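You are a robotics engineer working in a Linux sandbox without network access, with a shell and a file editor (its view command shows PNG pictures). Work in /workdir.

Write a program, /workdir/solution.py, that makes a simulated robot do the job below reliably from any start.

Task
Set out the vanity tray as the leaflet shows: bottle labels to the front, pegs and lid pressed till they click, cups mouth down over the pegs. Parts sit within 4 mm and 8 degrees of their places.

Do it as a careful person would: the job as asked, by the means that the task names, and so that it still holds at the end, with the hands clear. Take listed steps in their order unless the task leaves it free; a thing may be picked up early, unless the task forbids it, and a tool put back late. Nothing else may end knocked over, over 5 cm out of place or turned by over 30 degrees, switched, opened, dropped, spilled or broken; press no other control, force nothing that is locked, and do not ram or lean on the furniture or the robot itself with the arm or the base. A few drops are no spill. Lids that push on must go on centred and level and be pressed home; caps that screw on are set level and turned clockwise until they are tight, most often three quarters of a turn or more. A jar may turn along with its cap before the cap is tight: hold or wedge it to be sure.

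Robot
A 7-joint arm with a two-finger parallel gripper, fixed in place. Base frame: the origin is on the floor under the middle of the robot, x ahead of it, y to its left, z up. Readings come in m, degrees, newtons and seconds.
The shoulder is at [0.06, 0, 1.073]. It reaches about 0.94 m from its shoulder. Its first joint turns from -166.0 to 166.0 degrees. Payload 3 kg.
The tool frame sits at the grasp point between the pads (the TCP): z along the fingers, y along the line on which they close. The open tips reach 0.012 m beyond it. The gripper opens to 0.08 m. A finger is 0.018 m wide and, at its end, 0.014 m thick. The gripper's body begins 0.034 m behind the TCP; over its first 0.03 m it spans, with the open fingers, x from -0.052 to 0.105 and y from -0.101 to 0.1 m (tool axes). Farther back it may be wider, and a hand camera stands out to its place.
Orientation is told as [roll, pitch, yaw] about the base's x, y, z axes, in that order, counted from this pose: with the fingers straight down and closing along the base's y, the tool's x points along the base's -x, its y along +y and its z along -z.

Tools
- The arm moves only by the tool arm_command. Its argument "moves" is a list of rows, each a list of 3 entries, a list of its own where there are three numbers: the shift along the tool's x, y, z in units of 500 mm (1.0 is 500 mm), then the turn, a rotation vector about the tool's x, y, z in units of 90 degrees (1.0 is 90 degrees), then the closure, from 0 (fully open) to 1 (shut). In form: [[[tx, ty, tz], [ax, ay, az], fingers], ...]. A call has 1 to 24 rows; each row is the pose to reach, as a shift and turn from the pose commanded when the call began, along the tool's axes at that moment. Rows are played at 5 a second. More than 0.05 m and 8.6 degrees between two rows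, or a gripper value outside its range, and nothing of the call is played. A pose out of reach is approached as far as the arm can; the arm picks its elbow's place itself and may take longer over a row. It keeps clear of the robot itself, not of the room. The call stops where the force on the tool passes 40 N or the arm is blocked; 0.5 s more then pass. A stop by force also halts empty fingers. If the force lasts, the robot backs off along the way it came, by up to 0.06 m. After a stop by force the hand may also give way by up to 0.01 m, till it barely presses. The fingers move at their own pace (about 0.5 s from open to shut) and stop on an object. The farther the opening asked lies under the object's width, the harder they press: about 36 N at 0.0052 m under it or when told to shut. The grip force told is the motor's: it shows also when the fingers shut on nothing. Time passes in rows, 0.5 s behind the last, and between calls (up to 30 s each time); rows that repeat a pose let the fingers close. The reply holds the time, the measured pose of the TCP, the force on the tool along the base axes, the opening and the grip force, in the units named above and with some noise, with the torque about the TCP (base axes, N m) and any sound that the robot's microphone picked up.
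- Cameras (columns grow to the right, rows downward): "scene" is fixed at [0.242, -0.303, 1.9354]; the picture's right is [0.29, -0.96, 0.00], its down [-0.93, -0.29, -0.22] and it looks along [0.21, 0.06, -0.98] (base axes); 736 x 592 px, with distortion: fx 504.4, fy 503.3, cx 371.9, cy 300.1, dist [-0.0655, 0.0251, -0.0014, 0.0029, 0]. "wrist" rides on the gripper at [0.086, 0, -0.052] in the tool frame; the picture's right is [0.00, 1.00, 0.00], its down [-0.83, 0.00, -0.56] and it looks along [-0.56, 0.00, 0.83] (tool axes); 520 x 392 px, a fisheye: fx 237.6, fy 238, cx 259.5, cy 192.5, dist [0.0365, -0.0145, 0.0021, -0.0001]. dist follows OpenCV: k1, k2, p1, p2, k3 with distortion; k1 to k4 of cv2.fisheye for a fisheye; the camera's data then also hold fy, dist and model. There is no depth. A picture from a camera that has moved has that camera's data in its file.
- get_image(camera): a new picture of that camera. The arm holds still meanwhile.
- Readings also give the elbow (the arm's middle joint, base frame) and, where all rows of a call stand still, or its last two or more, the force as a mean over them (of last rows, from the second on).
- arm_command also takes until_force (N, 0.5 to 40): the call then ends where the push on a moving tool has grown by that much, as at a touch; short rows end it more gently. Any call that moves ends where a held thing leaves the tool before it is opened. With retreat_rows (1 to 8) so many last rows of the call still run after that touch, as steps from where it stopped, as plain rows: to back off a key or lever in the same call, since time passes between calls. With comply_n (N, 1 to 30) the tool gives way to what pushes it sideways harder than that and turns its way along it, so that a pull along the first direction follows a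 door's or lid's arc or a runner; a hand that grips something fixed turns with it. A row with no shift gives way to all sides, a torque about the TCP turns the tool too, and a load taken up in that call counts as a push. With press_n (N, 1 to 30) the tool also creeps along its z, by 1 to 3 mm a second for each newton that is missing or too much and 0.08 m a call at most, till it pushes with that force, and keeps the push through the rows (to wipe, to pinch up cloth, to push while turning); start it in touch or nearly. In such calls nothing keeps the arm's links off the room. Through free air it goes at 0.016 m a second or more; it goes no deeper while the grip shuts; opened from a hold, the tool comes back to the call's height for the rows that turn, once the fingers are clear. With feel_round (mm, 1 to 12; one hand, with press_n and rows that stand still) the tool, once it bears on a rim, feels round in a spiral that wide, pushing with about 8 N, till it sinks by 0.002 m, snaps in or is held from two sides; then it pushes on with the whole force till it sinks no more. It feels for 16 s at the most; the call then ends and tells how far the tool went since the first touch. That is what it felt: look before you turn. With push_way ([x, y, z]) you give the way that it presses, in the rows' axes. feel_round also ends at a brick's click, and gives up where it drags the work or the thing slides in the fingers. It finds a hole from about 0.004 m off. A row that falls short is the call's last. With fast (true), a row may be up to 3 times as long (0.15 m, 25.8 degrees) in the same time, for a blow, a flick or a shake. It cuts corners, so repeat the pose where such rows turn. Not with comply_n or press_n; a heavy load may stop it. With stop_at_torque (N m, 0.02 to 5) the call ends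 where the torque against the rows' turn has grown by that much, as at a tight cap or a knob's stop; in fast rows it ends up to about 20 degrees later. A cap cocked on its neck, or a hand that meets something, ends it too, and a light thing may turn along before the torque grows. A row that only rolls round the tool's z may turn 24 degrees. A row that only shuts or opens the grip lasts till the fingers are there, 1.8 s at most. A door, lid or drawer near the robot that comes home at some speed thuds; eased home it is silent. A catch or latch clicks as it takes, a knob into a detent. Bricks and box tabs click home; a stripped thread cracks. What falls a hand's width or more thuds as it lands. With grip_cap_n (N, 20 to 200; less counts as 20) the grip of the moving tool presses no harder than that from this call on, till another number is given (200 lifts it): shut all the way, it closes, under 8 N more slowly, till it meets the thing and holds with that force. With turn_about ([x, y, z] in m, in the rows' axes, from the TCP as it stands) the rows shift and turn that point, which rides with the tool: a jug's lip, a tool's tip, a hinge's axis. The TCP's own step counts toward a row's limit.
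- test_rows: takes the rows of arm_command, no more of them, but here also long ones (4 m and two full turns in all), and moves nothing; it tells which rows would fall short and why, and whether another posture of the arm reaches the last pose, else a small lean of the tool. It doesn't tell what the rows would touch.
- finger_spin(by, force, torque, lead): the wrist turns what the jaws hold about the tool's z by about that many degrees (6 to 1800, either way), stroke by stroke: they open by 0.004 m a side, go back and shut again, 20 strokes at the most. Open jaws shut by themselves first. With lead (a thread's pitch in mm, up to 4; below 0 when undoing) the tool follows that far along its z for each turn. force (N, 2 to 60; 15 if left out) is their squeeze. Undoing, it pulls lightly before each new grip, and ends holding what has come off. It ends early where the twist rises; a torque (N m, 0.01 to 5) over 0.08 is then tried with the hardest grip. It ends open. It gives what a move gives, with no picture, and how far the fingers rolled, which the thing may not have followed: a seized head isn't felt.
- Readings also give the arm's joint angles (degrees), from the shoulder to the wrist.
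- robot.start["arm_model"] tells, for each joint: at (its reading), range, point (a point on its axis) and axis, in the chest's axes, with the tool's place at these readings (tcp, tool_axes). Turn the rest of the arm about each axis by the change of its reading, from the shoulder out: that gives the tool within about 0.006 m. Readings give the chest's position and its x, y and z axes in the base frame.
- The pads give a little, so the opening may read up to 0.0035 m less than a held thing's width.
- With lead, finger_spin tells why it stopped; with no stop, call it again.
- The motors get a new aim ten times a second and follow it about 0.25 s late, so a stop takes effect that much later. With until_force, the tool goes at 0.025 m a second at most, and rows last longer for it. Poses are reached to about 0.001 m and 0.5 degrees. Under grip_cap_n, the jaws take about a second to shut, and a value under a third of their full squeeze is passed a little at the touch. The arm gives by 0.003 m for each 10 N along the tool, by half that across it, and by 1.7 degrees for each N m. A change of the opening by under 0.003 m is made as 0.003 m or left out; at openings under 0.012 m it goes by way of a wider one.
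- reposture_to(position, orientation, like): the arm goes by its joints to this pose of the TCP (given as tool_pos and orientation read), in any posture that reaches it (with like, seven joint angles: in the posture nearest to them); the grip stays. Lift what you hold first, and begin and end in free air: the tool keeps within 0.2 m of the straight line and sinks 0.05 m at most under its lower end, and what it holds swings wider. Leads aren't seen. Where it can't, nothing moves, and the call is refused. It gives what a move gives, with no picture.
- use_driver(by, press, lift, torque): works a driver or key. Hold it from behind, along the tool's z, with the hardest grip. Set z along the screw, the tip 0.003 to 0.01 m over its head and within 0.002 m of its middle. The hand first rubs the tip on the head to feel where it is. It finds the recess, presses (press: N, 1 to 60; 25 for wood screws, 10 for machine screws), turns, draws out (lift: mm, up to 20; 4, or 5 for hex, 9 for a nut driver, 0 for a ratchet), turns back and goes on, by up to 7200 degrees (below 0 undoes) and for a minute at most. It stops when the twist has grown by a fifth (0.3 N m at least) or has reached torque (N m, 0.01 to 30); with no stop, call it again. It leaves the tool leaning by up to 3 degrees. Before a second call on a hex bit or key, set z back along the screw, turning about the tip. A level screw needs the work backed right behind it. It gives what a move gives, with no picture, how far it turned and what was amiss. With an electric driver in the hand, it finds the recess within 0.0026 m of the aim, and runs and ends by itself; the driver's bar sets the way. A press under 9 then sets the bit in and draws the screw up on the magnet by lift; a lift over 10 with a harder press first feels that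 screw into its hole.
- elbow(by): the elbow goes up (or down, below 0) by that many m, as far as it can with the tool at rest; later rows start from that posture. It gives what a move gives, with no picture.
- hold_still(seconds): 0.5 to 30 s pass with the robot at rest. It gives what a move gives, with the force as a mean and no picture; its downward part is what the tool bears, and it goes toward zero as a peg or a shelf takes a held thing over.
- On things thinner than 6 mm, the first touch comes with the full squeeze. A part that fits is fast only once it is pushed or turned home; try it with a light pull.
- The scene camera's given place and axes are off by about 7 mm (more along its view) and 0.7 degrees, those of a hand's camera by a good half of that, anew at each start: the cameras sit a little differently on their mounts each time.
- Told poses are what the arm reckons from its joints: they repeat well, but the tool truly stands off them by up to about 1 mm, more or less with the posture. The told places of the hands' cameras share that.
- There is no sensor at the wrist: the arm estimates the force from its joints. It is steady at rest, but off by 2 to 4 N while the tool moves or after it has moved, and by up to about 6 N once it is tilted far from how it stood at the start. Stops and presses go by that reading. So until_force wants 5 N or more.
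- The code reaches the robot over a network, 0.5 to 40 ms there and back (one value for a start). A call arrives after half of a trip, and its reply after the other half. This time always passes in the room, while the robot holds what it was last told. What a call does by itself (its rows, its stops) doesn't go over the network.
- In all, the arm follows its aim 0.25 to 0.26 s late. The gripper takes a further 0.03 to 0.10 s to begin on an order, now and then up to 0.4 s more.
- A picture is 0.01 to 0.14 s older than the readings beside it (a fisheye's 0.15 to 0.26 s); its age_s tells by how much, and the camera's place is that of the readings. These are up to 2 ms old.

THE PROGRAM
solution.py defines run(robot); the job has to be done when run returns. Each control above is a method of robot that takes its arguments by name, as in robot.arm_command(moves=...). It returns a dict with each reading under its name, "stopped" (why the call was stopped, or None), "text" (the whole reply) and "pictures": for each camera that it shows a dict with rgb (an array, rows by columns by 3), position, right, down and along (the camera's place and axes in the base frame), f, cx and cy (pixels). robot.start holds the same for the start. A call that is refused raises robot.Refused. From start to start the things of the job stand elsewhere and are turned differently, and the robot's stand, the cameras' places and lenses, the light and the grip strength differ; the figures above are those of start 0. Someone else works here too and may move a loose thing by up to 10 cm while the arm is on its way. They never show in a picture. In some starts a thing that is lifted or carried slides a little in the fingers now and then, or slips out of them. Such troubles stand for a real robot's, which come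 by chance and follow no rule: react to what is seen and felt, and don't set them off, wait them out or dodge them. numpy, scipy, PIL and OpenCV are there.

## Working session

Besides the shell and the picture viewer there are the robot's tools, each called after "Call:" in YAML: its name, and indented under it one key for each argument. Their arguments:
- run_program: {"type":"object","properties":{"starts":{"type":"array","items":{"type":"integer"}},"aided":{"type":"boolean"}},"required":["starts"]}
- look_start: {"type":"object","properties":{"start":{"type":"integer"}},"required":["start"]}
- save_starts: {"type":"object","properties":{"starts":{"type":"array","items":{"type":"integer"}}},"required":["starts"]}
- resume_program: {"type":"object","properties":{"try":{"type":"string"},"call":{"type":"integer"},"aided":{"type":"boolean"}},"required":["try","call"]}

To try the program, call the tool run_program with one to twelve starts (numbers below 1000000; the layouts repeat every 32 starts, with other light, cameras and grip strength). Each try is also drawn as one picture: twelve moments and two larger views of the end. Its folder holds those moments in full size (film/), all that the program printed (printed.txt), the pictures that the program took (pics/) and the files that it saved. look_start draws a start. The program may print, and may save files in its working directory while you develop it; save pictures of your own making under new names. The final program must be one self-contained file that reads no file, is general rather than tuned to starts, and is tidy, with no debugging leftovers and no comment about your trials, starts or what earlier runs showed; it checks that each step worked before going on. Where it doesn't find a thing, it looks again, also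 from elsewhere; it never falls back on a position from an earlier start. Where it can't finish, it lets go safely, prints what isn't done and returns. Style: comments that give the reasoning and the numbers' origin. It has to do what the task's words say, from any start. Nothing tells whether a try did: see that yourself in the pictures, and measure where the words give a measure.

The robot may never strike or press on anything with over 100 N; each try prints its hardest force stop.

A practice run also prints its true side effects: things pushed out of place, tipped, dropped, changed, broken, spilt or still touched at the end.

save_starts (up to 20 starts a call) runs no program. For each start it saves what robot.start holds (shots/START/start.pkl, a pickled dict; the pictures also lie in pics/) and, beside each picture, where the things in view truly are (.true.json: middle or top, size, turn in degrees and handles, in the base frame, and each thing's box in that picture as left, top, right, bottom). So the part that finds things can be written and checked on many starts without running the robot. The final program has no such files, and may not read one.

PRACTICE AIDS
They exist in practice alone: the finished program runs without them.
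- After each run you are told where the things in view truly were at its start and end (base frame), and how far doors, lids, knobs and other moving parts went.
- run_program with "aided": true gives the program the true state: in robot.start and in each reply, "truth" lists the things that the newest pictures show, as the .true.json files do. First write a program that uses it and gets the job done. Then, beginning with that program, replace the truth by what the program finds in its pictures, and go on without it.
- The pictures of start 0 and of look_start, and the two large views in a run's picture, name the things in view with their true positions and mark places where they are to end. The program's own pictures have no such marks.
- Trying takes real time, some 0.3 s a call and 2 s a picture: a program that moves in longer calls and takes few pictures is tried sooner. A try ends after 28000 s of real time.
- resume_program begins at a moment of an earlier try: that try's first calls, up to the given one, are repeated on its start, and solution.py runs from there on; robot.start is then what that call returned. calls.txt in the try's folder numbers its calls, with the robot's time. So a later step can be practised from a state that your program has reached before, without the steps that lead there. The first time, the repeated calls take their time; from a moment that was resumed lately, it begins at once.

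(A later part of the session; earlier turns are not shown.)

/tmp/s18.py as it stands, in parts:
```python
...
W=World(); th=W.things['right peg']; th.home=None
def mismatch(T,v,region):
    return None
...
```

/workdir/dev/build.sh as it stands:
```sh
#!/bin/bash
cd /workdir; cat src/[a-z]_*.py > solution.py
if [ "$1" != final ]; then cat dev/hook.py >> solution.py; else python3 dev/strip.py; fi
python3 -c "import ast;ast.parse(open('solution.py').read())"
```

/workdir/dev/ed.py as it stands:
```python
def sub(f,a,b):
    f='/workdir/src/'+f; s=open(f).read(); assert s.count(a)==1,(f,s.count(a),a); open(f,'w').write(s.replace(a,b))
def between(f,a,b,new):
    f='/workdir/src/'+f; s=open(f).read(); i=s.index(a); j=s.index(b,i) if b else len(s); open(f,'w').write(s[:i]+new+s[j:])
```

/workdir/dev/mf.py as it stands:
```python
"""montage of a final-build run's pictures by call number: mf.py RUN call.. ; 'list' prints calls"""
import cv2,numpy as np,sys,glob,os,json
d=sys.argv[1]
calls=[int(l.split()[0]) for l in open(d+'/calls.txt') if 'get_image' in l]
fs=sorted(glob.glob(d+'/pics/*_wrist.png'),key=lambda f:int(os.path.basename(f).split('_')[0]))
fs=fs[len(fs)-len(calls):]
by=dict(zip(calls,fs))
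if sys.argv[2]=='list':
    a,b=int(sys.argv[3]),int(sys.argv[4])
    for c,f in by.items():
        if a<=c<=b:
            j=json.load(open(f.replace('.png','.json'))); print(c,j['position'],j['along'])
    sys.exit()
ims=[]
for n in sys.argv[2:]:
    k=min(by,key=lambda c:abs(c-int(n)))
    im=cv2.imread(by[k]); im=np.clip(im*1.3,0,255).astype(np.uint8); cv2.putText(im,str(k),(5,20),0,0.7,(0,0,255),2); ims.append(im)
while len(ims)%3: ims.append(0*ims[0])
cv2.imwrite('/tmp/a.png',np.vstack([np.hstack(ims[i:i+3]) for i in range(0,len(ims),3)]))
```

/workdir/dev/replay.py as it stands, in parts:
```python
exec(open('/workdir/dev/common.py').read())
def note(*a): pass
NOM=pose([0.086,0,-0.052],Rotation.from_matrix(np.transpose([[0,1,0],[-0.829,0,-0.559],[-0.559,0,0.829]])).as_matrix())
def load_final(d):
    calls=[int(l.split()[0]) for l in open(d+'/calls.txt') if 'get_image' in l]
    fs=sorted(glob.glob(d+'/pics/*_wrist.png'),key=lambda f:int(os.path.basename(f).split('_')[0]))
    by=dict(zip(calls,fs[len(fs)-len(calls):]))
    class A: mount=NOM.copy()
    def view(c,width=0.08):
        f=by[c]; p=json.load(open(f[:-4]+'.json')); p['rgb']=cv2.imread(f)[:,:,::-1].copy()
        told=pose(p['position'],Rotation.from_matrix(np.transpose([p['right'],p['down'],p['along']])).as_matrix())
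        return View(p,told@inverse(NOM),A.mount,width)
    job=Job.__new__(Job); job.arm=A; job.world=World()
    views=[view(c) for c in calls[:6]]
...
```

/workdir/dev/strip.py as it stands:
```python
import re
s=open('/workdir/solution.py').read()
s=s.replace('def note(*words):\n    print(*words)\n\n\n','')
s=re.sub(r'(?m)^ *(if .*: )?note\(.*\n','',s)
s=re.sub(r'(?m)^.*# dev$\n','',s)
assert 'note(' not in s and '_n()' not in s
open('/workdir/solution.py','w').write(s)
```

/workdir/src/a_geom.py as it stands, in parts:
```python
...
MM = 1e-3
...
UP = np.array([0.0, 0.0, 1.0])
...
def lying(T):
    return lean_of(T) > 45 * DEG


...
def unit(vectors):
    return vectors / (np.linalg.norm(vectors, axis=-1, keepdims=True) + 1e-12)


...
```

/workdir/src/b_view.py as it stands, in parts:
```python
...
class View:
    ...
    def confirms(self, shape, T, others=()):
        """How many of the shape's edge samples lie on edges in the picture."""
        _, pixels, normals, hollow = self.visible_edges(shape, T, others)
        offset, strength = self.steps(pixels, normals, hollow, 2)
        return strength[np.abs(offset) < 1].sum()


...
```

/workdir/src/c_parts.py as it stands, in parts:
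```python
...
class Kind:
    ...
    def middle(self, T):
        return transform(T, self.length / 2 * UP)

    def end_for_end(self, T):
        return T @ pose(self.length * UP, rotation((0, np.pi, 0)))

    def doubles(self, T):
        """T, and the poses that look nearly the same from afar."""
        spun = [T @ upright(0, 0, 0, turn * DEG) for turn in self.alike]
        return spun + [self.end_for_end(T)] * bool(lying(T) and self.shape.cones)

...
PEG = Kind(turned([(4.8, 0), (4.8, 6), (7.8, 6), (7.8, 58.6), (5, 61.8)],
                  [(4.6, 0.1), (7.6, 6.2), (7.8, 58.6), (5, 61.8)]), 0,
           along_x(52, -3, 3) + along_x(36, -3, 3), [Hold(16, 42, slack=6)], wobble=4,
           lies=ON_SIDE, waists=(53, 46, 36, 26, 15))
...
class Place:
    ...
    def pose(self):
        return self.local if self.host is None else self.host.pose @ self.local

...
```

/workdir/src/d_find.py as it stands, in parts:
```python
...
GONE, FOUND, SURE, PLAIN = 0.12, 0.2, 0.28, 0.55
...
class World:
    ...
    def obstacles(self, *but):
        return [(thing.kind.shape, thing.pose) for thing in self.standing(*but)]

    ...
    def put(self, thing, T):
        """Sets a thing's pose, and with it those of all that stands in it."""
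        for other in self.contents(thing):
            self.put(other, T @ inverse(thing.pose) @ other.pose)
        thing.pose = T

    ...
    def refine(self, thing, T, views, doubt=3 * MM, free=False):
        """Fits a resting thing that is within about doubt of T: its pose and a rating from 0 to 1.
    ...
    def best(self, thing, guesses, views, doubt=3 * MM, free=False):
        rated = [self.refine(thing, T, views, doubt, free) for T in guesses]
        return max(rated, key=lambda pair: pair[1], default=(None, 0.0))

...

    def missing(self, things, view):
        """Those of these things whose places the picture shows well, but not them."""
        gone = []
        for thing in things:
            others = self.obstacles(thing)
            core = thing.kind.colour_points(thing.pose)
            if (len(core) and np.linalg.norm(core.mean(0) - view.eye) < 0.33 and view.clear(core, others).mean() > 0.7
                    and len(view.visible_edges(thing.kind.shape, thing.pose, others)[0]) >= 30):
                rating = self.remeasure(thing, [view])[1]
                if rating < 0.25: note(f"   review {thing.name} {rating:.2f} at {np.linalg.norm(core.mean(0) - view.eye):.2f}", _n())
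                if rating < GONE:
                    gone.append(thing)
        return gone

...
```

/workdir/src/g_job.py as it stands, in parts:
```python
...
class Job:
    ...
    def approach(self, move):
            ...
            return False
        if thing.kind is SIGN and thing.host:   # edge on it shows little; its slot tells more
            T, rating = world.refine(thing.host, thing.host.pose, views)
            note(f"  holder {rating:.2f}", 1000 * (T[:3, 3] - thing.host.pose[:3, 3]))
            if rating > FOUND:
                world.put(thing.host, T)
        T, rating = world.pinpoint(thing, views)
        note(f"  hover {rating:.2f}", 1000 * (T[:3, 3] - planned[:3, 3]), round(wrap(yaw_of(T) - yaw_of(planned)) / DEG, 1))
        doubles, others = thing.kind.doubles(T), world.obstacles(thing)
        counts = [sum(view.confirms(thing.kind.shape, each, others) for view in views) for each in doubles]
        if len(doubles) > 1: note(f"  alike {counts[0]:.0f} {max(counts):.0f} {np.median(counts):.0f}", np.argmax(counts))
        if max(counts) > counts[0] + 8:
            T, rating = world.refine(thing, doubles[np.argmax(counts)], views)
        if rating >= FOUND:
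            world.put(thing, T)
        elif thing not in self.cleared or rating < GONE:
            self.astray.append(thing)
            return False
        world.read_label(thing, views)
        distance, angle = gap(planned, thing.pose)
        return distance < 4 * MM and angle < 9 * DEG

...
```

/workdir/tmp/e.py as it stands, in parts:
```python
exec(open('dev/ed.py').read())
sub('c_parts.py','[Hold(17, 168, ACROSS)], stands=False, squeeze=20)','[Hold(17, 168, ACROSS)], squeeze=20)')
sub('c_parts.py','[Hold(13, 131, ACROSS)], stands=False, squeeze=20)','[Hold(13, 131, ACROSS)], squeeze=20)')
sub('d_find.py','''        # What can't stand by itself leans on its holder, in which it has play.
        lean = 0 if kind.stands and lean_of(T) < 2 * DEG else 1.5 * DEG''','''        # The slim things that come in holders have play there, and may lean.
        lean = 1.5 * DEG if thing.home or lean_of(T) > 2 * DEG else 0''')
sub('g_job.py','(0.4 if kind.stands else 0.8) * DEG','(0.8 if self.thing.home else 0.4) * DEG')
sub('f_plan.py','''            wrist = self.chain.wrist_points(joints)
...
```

View /tmp/a.png

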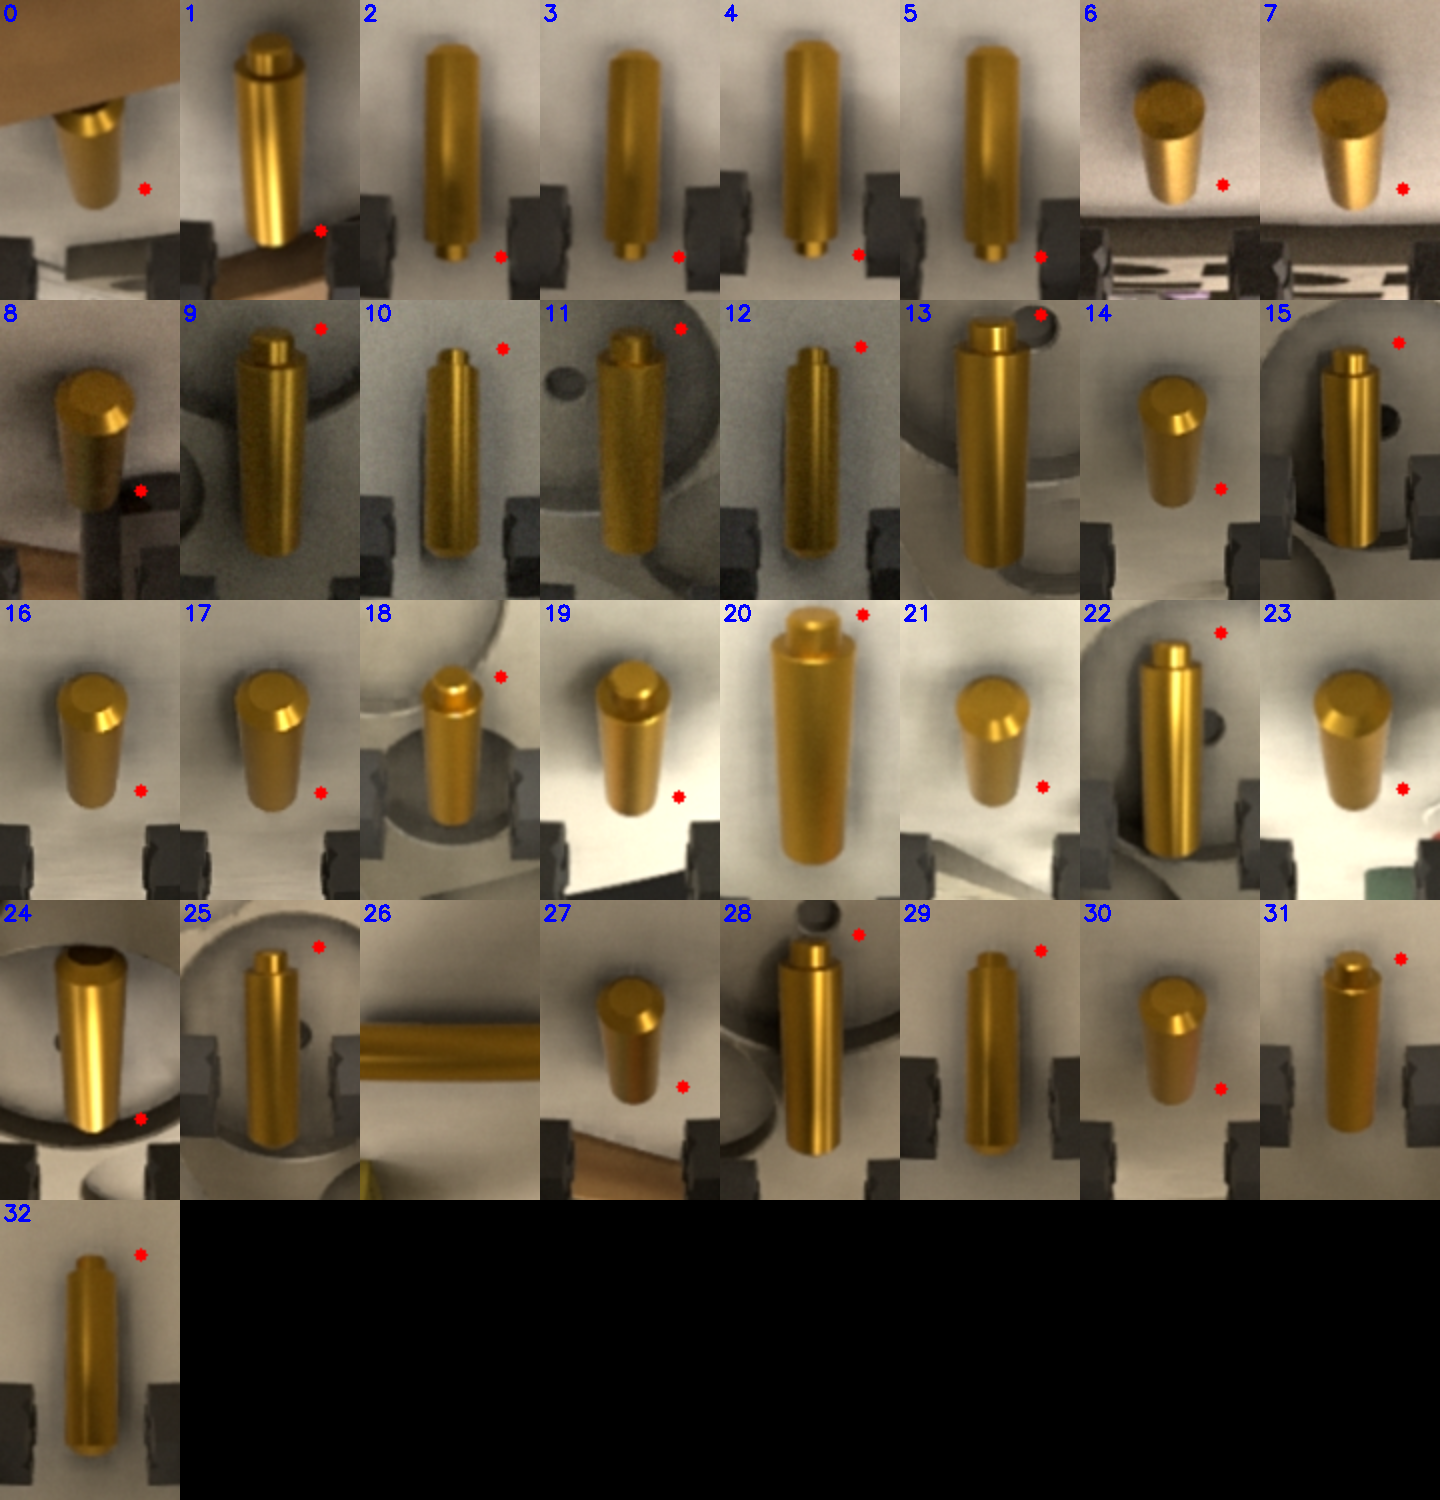

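```bash
cd /workdir; python3 - <<'EOF'
s=open('/tmp/s18.py').read()
i=s.index('def mismatch')
s=s[:i]+'''
for n,(run,cs,V,T) in enumerate(cases):
    if n in (1,19): T=PEG.end_for_end(T)
    out=[]
    for start in (T,PEG.end_for_end(T)):
        start=W.refine(th,start,V,2*MM)[0]
        D=[W.refine(th,e,V,2*MM)[0] for e in PEG.doubles(start)]
        c=[sum(v.confirms(PEG.shape,F,[]) for v in V+[v.yellowness for v in V]) for F in D]
        o=[sum(v.confirms(PEG.shape,F,[]) for v in V) for F in PEG.doubles(start)]
        out.append('new %4.0f old %4.0f'%(c[1]-c[0],o[1]-o[0]))
    print(n,'from right:',out[0],'| from wrong:',out[1])
'''
open('/tmp/s19.py','w').write(s)
EOF
timeout 500 python3 /tmp/s19.py; python3 - <<'EOF'
import glob,re,collections
rows=[]
for f in sorted(glob.glob('runs/03[0-9]*/notes.txt')+glob.glob('runs/04*/notes.txt')):
    L=open(f).read().split('\n'); cur=''
    for i,l in enumerate(L):
        if ' cost ' in l: cur=l; first=True
        if 'peg seat' in cur and ' w 16 ' in cur and l.startswith('  lowered') and first:
            first=False
            z=float(re.findall(r'\[([^\]]*)\]',l)[1].split()[2]); tilt=re.findall(r'\[([^\]]*)\]',cur)[0].split()[1]
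            nxt=[x.split()[0]+x.split()[1] for x in L[i+1:i+5] if x.startswith(('  pushed','  pressed'))]
            rows.append((z,tilt,nxt,f[5:18]))
print(len(rows))
import numpy as np
for k in set(tuple(r[2]) for r in rows):
    z=[r[0] for r in rows if tuple(r[2])==k]; print(k,len(z),np.percentile(z,[0,10,50,90,100]).round(1),collections.Counter(abs(round(float(r[1]))) for r in rows if tuple(r[2])==k))
print([r for r in rows if r[2][:1]!=['pushedTrue']][:30])
EOF
```

```text
0 from right: new   -0 old   -3 | from wrong: new  -24 old  -13
1 from right: new  -39 old  -31 | from wrong: new   40 old   14
2 from right: new  -43 old  -34 | from wrong: new   40 old   22
3 from right: new  -42 old  -22 | from wrong: new   30 old    9
4 from right: new  -30 old  -17 | from wrong: new   32 old   19
5 from right: new  -34 old  -20 | from wrong: new   28 old   21
6 from right: new    5 old  -14 | from wrong: new   -9 old  -23
7 from right: new   -1 old   -1 | from wrong: new    2 old  -16
8 from right: new    4 old   -6 | from wrong: new    1 old  -11
9 from right: new  -38 old  -17 | from wrong: new   42 old    8
10 from right: new  -42 old  -24 | from wrong: new   43 old   24
11 from right: new  -57 old  -33 | from wrong: new   57 old   27
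12 from right: new  -58 old  -33 | from wrong: new   56 old   34
13 from right: new  -53 old  -34 | from wrong: new   54 old   24
14 from right: new   -8 old  -17 | from wrong: new    3 old  -21
15 from right: new  -38 old  -14 | from wrong: new   36 old   14
16 from right: new   -8 old  -28 | from wrong: new   10 old  -21
17 from right: new   -2 old   -9 | from wrong: new   -4 old  -16
18 from right: new  -23 old  -19 | from wrong: new   30 old    1
19 from right: new   -2 old    2 | from wrong: new   -8 old    8
20 from right: new  -24 old  -19 | from wrong: new   21 old    6
21 from right: new    7 old   -5 | from wrong: new  -10 old  -20
22 from right: new  -19 old  -11 | from wrong: new   32 old   11
23 from right: new    6 old   -8 | from wrong: new    3 old  -13
24 from right: new  -49 old  -28 | from wrong: new   39 old   29
25 from right: new  -71 old  -32 | from wrong: new   73 old   33
26 from right: new  -42 old  -21 | from wrong: new   41 old   22
27 from right: new   -9 old  -24 | from wrong: new    6 old  -18
28 from right: new  -48 old  -26 | from wrong: new   48 old   23
29 from right: new  -46 old  -23 | from wrong: new   48 old   21
30 from right: new   -7 old  -23 | from wrong: new    6 old  -25
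31 from right: new  -29 old  -20 | from wrong: new   19 old    4
32 from right: new  -61 old  -26 | from wrong: new   62 old   13
125
('pushedTrue',) 114 [2.  3.8 5.  5.7 7.1] Counter({0: 67, 8: 14, 24: 13, 40: 7, 1: 3, 32: 3, 16: 2, 9: 1, 23: 1, 17: 1, 7: 1, 37: 1})
('pushedFalse', 'pressedFalse') 1 [5.7 5.7 5.7 5.7 5.7] Counter({0: 1})
('pushedFalse', 'pressedTrue') 10 [4.2 4.3 5.  5.5 6. ] Counter({0: 6, 8: 2, 25: 1, 7: 1})
[(4.3, '0.', ['pushedFalse', 'pressedTrue'], '034_start73/n'), (5.1, '-0.', ['pushedFalse', 'pressedTrue'], '034_start78/n'), (4.6, '8.', ['pushedFalse', 'pressedTrue'], '034_start81/n'), (6.0, '25.', ['pushedFalse', 'pressedTrue'], '035_start66/n'), (4.7, '0.', ['pushedFalse', 'pressedTrue'], '039_start132/'), (5.4, '8.', ['pushedFalse', 'pressedTrue'], '039_start149/'), (5.0, '0.', ['pushedFalse', 'pressedTrue'], '040_start170/'), (5.2, '0.', ['pushedFalse', 'pressedTrue'], '040_start174/'), (4.2, '-0.', ['pushedFalse', 'pressedTrue'], '041_start200/'), (4.9, '7.', ['pushedFalse', 'pressedTrue'], '041_start209/'), (5.7, '-0.', ['pushedFalse', 'pressedFalse'], '043_start229/')]
```

```bash
cd /workdir; cat > /tmp/e6.py <<'EOF'
exec(open('dev/ed.py').read())
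between('g_job.py','''        doubles, others = thing.kind.doubles(T), world.obstacles(thing)''','''        if rating >= FOUND:
            world.put(thing, T)''','''        double = world.better_double(thing, T, views)
        if double is not None:
            T, rating = world.refine(thing, double, views)
''')
sub('d_find.py','''    def missing(self, things, view):''','''    def better_double(self, thing, T, views):
        """A pose that looks nearly like T from afar but fits these close pictures clearly better, or None."""
        doubles, others, margin = thing.kind.doubles(T), self.obstacles(thing), 8
        if thing.kind is PEG and lying(T):
            # Its ends differ so little that it is fitted either way round, and its outline counts twice.
            doubles = [self.best(thing, [each @ pose(off * MM * UP) for off in (0, -3, 3)], views, 1.5 * MM)[0]
                       for each in doubles]
            views, margin = views + [view.yellowness for view in views], 2 * margin
        counts = [sum(view.confirms(thing.kind.shape, each, others) for view in views) for each in doubles]
        if len(doubles) > 1: note(f"  alike {counts[0]:.0f} {max(counts):.0f} {np.median(counts):.0f}", np.argmax(counts))
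        return doubles[np.argmax(counts)] if max(counts) > counts[0] + margin else None

    def missing(self, things, view):''')
EOF
python3 /tmp/e6.py; python3 - <<'EOF'
s=open('/tmp/s18.py').read()
i=s.index('def mismatch')
s=s[:i]+'''
def note(*a):
    global last; last=a[0]
for n,(run,cs,V,T) in enumerate(cases):
    if n in (1,19): T=PEG.end_for_end(T)
    out=[]
    for start in (T,PEG.end_for_end(T)):
        for off in (-3,0,3):
            d=W.better_double(th,start@pose(off*MM*UP),V); a=last.split()
            out.append('%s%3d'%('F' if d is not None else '.',float(a[2])-float(a[1])))
    print(n,'from right:',*out[:3],'| from wrong:',*out[3:])
'''
open('/tmp/s19.py','w').write(s)
EOF
timeout 500 python3 /tmp/s19.py; python3 dev/mf.py runs/047_start306 list 780 900 | cut -c1-110
```

```text
0 from right: .  0 .  1 .  0 | from wrong: .  3 .  0 F 18
1 from right: .  0 .  0 .  0 | from wrong: F 45 F 45 F 41
2 from right: .  0 .  0 .  0 | from wrong: F 21 F 21 F 43
3 from right: .  0 .  0 .  0 | from wrong: F 17 F 17 F 30
4 from right: .  0 .  0 .  0 | from wrong: . 12 . 12 F 31
5 from right: .  0 .  0 .  0 | from wrong: . 14 . 14 F 32
6 from right: .  0 .  3 .  7 | from wrong: .  0 .  0 .  2
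7 from right: .  4 .  7 .  0 | from wrong: .  0 .  0 .  0
8 from right: . 10 . 11 .  5 | from wrong: .  0 .  0 .  0
9 from right: .  0 .  0 .  0 | from wrong: F 50 F 47 F 45
10 from right: .  0 .  0 .  0 | from wrong: F 47 F 46 F 46
11 from right: .  0 .  0 .  0 | from wrong: F 45 F 45 F 50
12 from right: .  0 .  0 .  0 | from wrong: F 35 F 35 F 54
13 from right: .  0 .  0 .  0 | from wrong: F 39 F 29 F 40
14 from right: .  0 .  0 .  0 | from wrong: .  4 .  4 . 11
15 from right: .  0 .  0 .  0 | from wrong: F 49 F 49 F 49
16 from right: .  0 .  0 .  0 | from wrong: .  7 .  7 .  8
17 from right: .  0 .  8 .  8 | from wrong: .  0 .  0 . 15
18 from right: .  0 .  0 .  0 | from wrong: F 25 F 25 F 26
19 from right: .  0 .  3 .  8 | from wrong: .  0 .  0 .  0
20 from right: .  0 .  0 .  0 | from wrong: F 24 F 24 F 24
21 from right: .  0 .  8 . 12 | from wrong: .  0 .  0 .  5
22 from right: .  0 .  0 .  0 | from wrong: F 22 F 22 F 38
23 from right: .  8 .  0 .  1 | from wrong: .  0 . 10 .  0
24 from right: .  0 .  0 .  0 | from wrong: . 12 . 12 F 73
25 from right: .  0 .  0 .  0 | from wrong: F 45 F 71 F 71
26 from right: .  0 .  0 .  0 | from wrong: .  9 F 19 F 26
27 from right: .  0 .  0 . 10 | from wrong: .  0 .  8 .  9
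28 from right: .  0 .  0 .  0 | from wrong: F 36 F 48 F 48
29 from right: .  0 .  0 .  0 | from wrong: F 43 F 43 F 43
30 from right: .  0 .  0 .  0 | from wrong: .  9 .  9 .  6
31 from right: .  0 .  0 .  0 | from wrong: F 24 F 32 F 34
32 from right: .  0 .  0 .  0 | from wrong: F 25 F 25 F 60
780 [0.3889, 0.2855, 1.0051] [-0.7129, -0.2891, -0.6389]
782 [0.3888, 0.2848, 0.8174] [-0.7131, -0.2898, -0.6384]
786 [0.3891, 0.2877, 0.7896] [-0.7104, -0.2953, -0.6389]
792 [0.3487, 0.2977, 0.8546] [0.536, 0.5508, -0.6398]
794 [0.348, 0.2981, 0.8338] [0.5398, 0.5513, -0.6361]
800 [0.3478, 0.2977, 0.8424] [0.5438, 0.5455, -0.6378]
803 [0.7606, -0.1603, 1.0325] [-0.4883, 0.2741, -0.8285]
805 [0.7603, -0.1594, 0.9057] [-0.4838, 0.2777, -0.83]
809 [0.762, -0.1541, 0.871] [-0.5057, 0.2482, -0.8263]
812 [0.4294, 0.2363, 0.9317] [0.2856, 0.4857, -0.8261]
814 [0.4304, 0.2363, 0.9113] [0.2879, 0.4879, -0.824]
820 [0.4367, 0.2318, 0.9147] [0.2343, 0.5149, -0.8246]
822 [0.6031, -0.1305, 1.0191] [-0.1093, 0.6603, -0.743]
824 [0.6033, -0.1307, 0.8933] [-0.1048, 0.6627, -0.7416]
826 [0.6469, -0.1092, 1.0177] [-0.4319, 0.5163, -0.7395]
828 [0.646, -0.1096, 0.8935] [-0.4229, 0.5231, -0.7398]
832 [0.6462, -0.109, 0.8612] [-0.4216, 0.5175, -0.7446]
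837 [0.5265, -0.0157, 1.1093] [0.2158, -0.0111, -0.9764]
841 [0.6479, -0.0204, 1.1098] [-0.2103, 0.0047, -0.9776]
843 [0.585, -0.0789, 1.1094] [0.0099, 0.2098, -0.9777]
846 [0.5894, 0.0421, 1.1097] [-0.0063, -0.2109, -0.9775]
850 [0.8406, -0.0663, 1.1301] [-0.144, 0.1528, -0.9777]
852 [0.7877, 0.1133, 1.1289] [-0.1783, 0.1081, -0.978]
855 [0.5536, 0.5018, 1.1313] [-0.2112, -0.0163, -0.9773]
857 [0.3817, 0.6623, 1.1305] [-0.1999, -0.0789, -0.9767]
860 [0.1148, 0.4691, 1.1219] [0.2642, 0.1978, -0.944]
862 [0.2299, 0.3114, 1.1218] [0.3197, 0.0778, -0.9443]
864 [0.5392, 0.073, 1.122] [0.2676, -0.1961, -0.9434]
867 [0.7357, -0.0693, 1.1216] [0.2043, -0.2533, -0.9456]
869 [0.6598, 0.1876, 1.109] [0.2055, 0.0625, -0.9767]
873 [0.8234, 0.2375, 1.1096] [-0.2023, -0.0602, -0.9775]
876 [0.7836, 0.162, 1.1101] [-0.063, 0.1976, -0.9783]
880 [0.7478, 0.2779, 1.1094] [0.0634, -0.2005, -0.9776]
883 [0.6344, 0.045, 1.0303] [-0.5593, 0.0679, -0.8262]
885 [0.6337, 0.044, 0.905] [-0.5593, 0.0685, -0.8262]
889 [0.6335, 0.0466, 0.8716] [-0.5594, 0.0639, -0.8265]
892 [0.4742, 0.1861, 0.9314] [0.403, 0.3956, -0.8254]
894 [0.4732, 0.1856, 0.9116] [0.4028, 0.3954, -0.8255]
900 [0.4776, 0.1827, 0.9146] [0.3864, 0.4124, -0.825]
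```

```bash
cd /workdir; cat > /tmp/e7.py <<'EOF'
exec(open('dev/ed.py').read())
sub('d_find.py','''        doubles, others, margin = thing.kind.doubles(T), self.obstacles(thing), 8
        if thing.kind is PEG and lying(T):
''','''        doubles, others = thing.kind.doubles(T), self.obstacles(thing)
        if thing.kind is PEG and lying(T):
            if abs(unit(views[-1].eye - PEG.middle(T)) @ T[:3, 2]) > 0.8:    # end on, it looks the same either way
                return None
''')
sub('d_find.py','''            views, margin = views + [view.yellowness for view in views], 2 * margin
''','''            views = views + [view.yellowness for view in views]
''')
sub('d_find.py','counts[0] + margin else None','counts[0] + 8 else None')
EOF
python3 /tmp/e7.py; sed -i 's/    print(n,.from right:.,\*out\[:3\]/    print(n,"%.2f"%abs(unit(V[-1].eye-PEG.middle(T))@T[:3,2]),"from right:",*out[:3]/; s/d=W.better_double/last="a 0 0"; d=W.better_double/' /tmp/s19.py; timeout 500 python3 /tmp/s19.py; python3 dev/mf.py runs/047_start306 824 828 832 837 841 846; sed -n 830,838p runs/047_start306/calls.txt
```

```text
0 0.91 from right: .  0 .  0 .  0 | from wrong: .  0 .  0 .  0
1 0.65 from right: .  0 .  0 .  0 | from wrong: F 45 F 45 F 41
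2 0.05 from right: .  0 .  0 .  0 | from wrong: F 21 F 21 F 43
3 0.00 from right: .  0 .  0 .  0 | from wrong: F 17 F 17 F 30
4 0.10 from right: .  0 .  0 .  0 | from wrong: F 12 F 12 F 31
5 0.05 from right: .  0 .  0 .  0 | from wrong: F 14 F 14 F 32
6 0.93 from right: .  0 .  0 .  0 | from wrong: .  0 .  0 .  0
7 0.92 from right: .  0 .  0 .  0 | from wrong: .  0 .  0 .  0
8 0.91 from right: .  0 .  0 .  0 | from wrong: .  0 .  0 .  0
9 0.50 from right: .  0 .  0 .  0 | from wrong: F 50 F 47 F 45
10 0.05 from right: .  0 .  0 .  0 | from wrong: F 47 F 46 F 46
11 0.51 from right: .  0 .  0 .  0 | from wrong: F 45 F 45 F 50
12 0.01 from right: .  0 .  0 .  0 | from wrong: F 35 F 35 F 54
13 0.45 from right: .  0 .  0 .  0 | from wrong: F 39 F 29 F 40
14 0.91 from right: .  0 .  0 .  0 | from wrong: .  0 .  0 .  0
15 0.41 from right: .  0 .  0 .  0 | from wrong: F 49 F 49 F 49
16 0.90 from right: .  0 .  0 .  0 | from wrong: .  0 .  0 .  0
17 0.90 from right: .  0 .  0 .  0 | from wrong: .  0 .  0 .  0
18 0.80 from right: .  0 .  0 .  0 | from wrong: .  0 .  0 F 26
19 0.87 from right: .  0 .  0 .  0 | from wrong: .  0 .  0 .  0
20 0.59 from right: .  0 .  0 .  0 | from wrong: F 24 F 24 F 24
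21 0.93 from right: .  0 .  0 .  0 | from wrong: .  0 .  0 .  0
22 0.32 from right: .  0 .  0 .  0 | from wrong: F 22 F 22 F 38
23 0.92 from right: .  0 .  0 .  0 | from wrong: .  0 .  0 .  0
24 0.74 from right: .  0 .  0 .  0 | from wrong: F 12 F 12 F 73
25 0.33 from right: .  0 .  0 .  0 | from wrong: F 45 F 71 F 71
26 0.00 from right: .  0 .  0 .  0 | from wrong: F  9 F 19 F 26
27 0.91 from right: .  0 .  0 .  0 | from wrong: .  0 .  0 .  0
28 0.43 from right: .  0 .  0 .  0 | from wrong: F 36 F 48 F 48
29 0.05 from right: .  0 .  0 .  0 | from wrong: F 43 F 43 F 43
30 0.91 from right: .  0 .  0 .  0 | from wrong: .  0 .  0 .  0
31 0.63 from right: .  0 .  0 .  0 | from wrong: F 24 F 32 F 34
32 0.11 from right: .  0 .  0 .  0 | from wrong: F 25 F 25 F 60
830 1557.7 s arm_command
831 1558.8 s arm_command
832 1558.8 s get_image
833 1560.2 s arm_command
834 1561.1 s arm_command
835 1562.6 s arm_command
836 1567.8 s arm_command
837 1567.8 s get_image
838 1573.2 s arm_command
```

View /tmp/a.png

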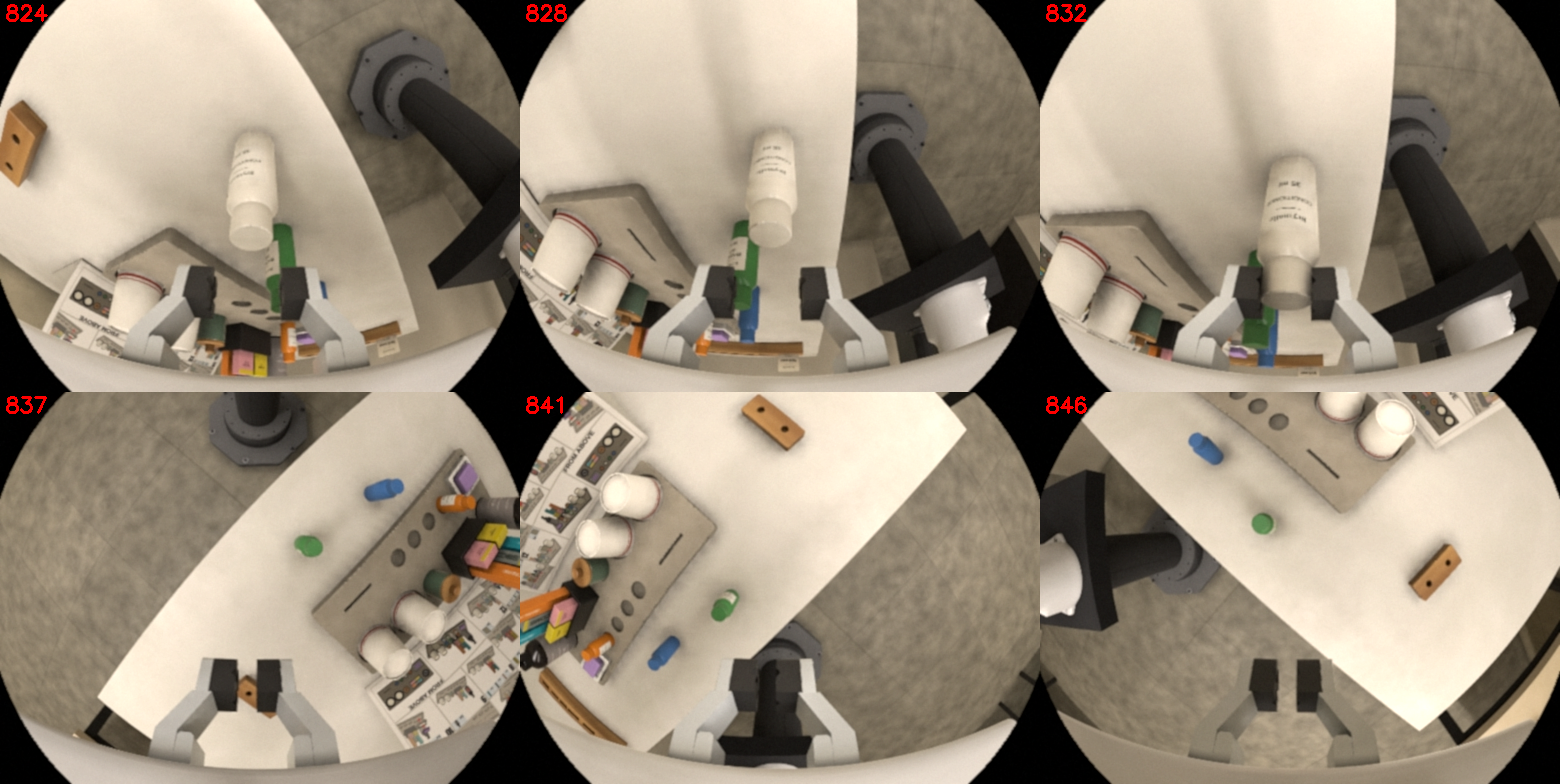

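```bash
cd /workdir && cp -r src bak/src_048 && dev/build.sh final; python3 dev/lint.py; grep -n "note(\|# dev" solution.py | head; awk 'length>120' solution.py | wc -l; wc -l solution.py; cp solution.py bak/final_048.py; diff bak/final_047.py solution.py
```

```text
unused run
2623 lines
0
2622 solution.py
618,619c618,619
< COMB = Kind(Shape().box(26, 13, 150, foot=1.5), 180, along_x(120, -6, 6), [Hold(13, 131, ACROSS)], wobble=4, squeeze=20,
<             lies=ON_A_FACE, waists=(137, 110, 75, 45, 15))
---
> COMB = Kind(Shape().box(26, 13, 150, foot=1.5), 180, along_x(150, -6, 6) + along_x(120, -6, 6), [Hold(13, 131, ACROSS)],
>             wobble=4, squeeze=20, lies=ON_A_FACE, waists=(137, 110, 75, 45, 15))
1124a1125,1137
>     def better_double(self, thing, T, views):
>         """A pose that looks nearly like T from afar but fits these close pictures clearly better, or None."""
>         doubles, others = thing.kind.doubles(T), self.obstacles(thing)
>         if thing.kind is PEG and lying(T):
>             if abs(unit(views[-1].eye - PEG.middle(T)) @ T[:3, 2]) > 0.8:    # end on, it looks the same either way
>                 return None
>             # Its ends differ so little that it is fitted either way round, and its outline counts twice.
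>             doubles = [self.best(thing, [each @ pose(off * MM * UP) for off in (0, -3, 3)], views, 1.5 * MM)[0]
>                        for each in doubles]
>             views = views + [view.yellowness for view in views]
>         counts = [sum(view.confirms(thing.kind.shape, each, others) for view in views) for each in doubles]
>         return doubles[np.argmax(counts)] if max(counts) > counts[0] + 8 else None
> 
2269,2272c2282,2284
<         doubles, others = thing.kind.doubles(T), world.obstacles(thing)
<         counts = [sum(view.confirms(thing.kind.shape, each, others) for view in views) for each in doubles]
<         if max(counts) > counts[0] + 8:
<             T, rating = world.refine(thing, doubles[np.argmax(counts)], views)
---
>         double = world.better_double(thing, T, views)
>         if double is not None:
>             T, rating = world.refine(thing, double, views)
```

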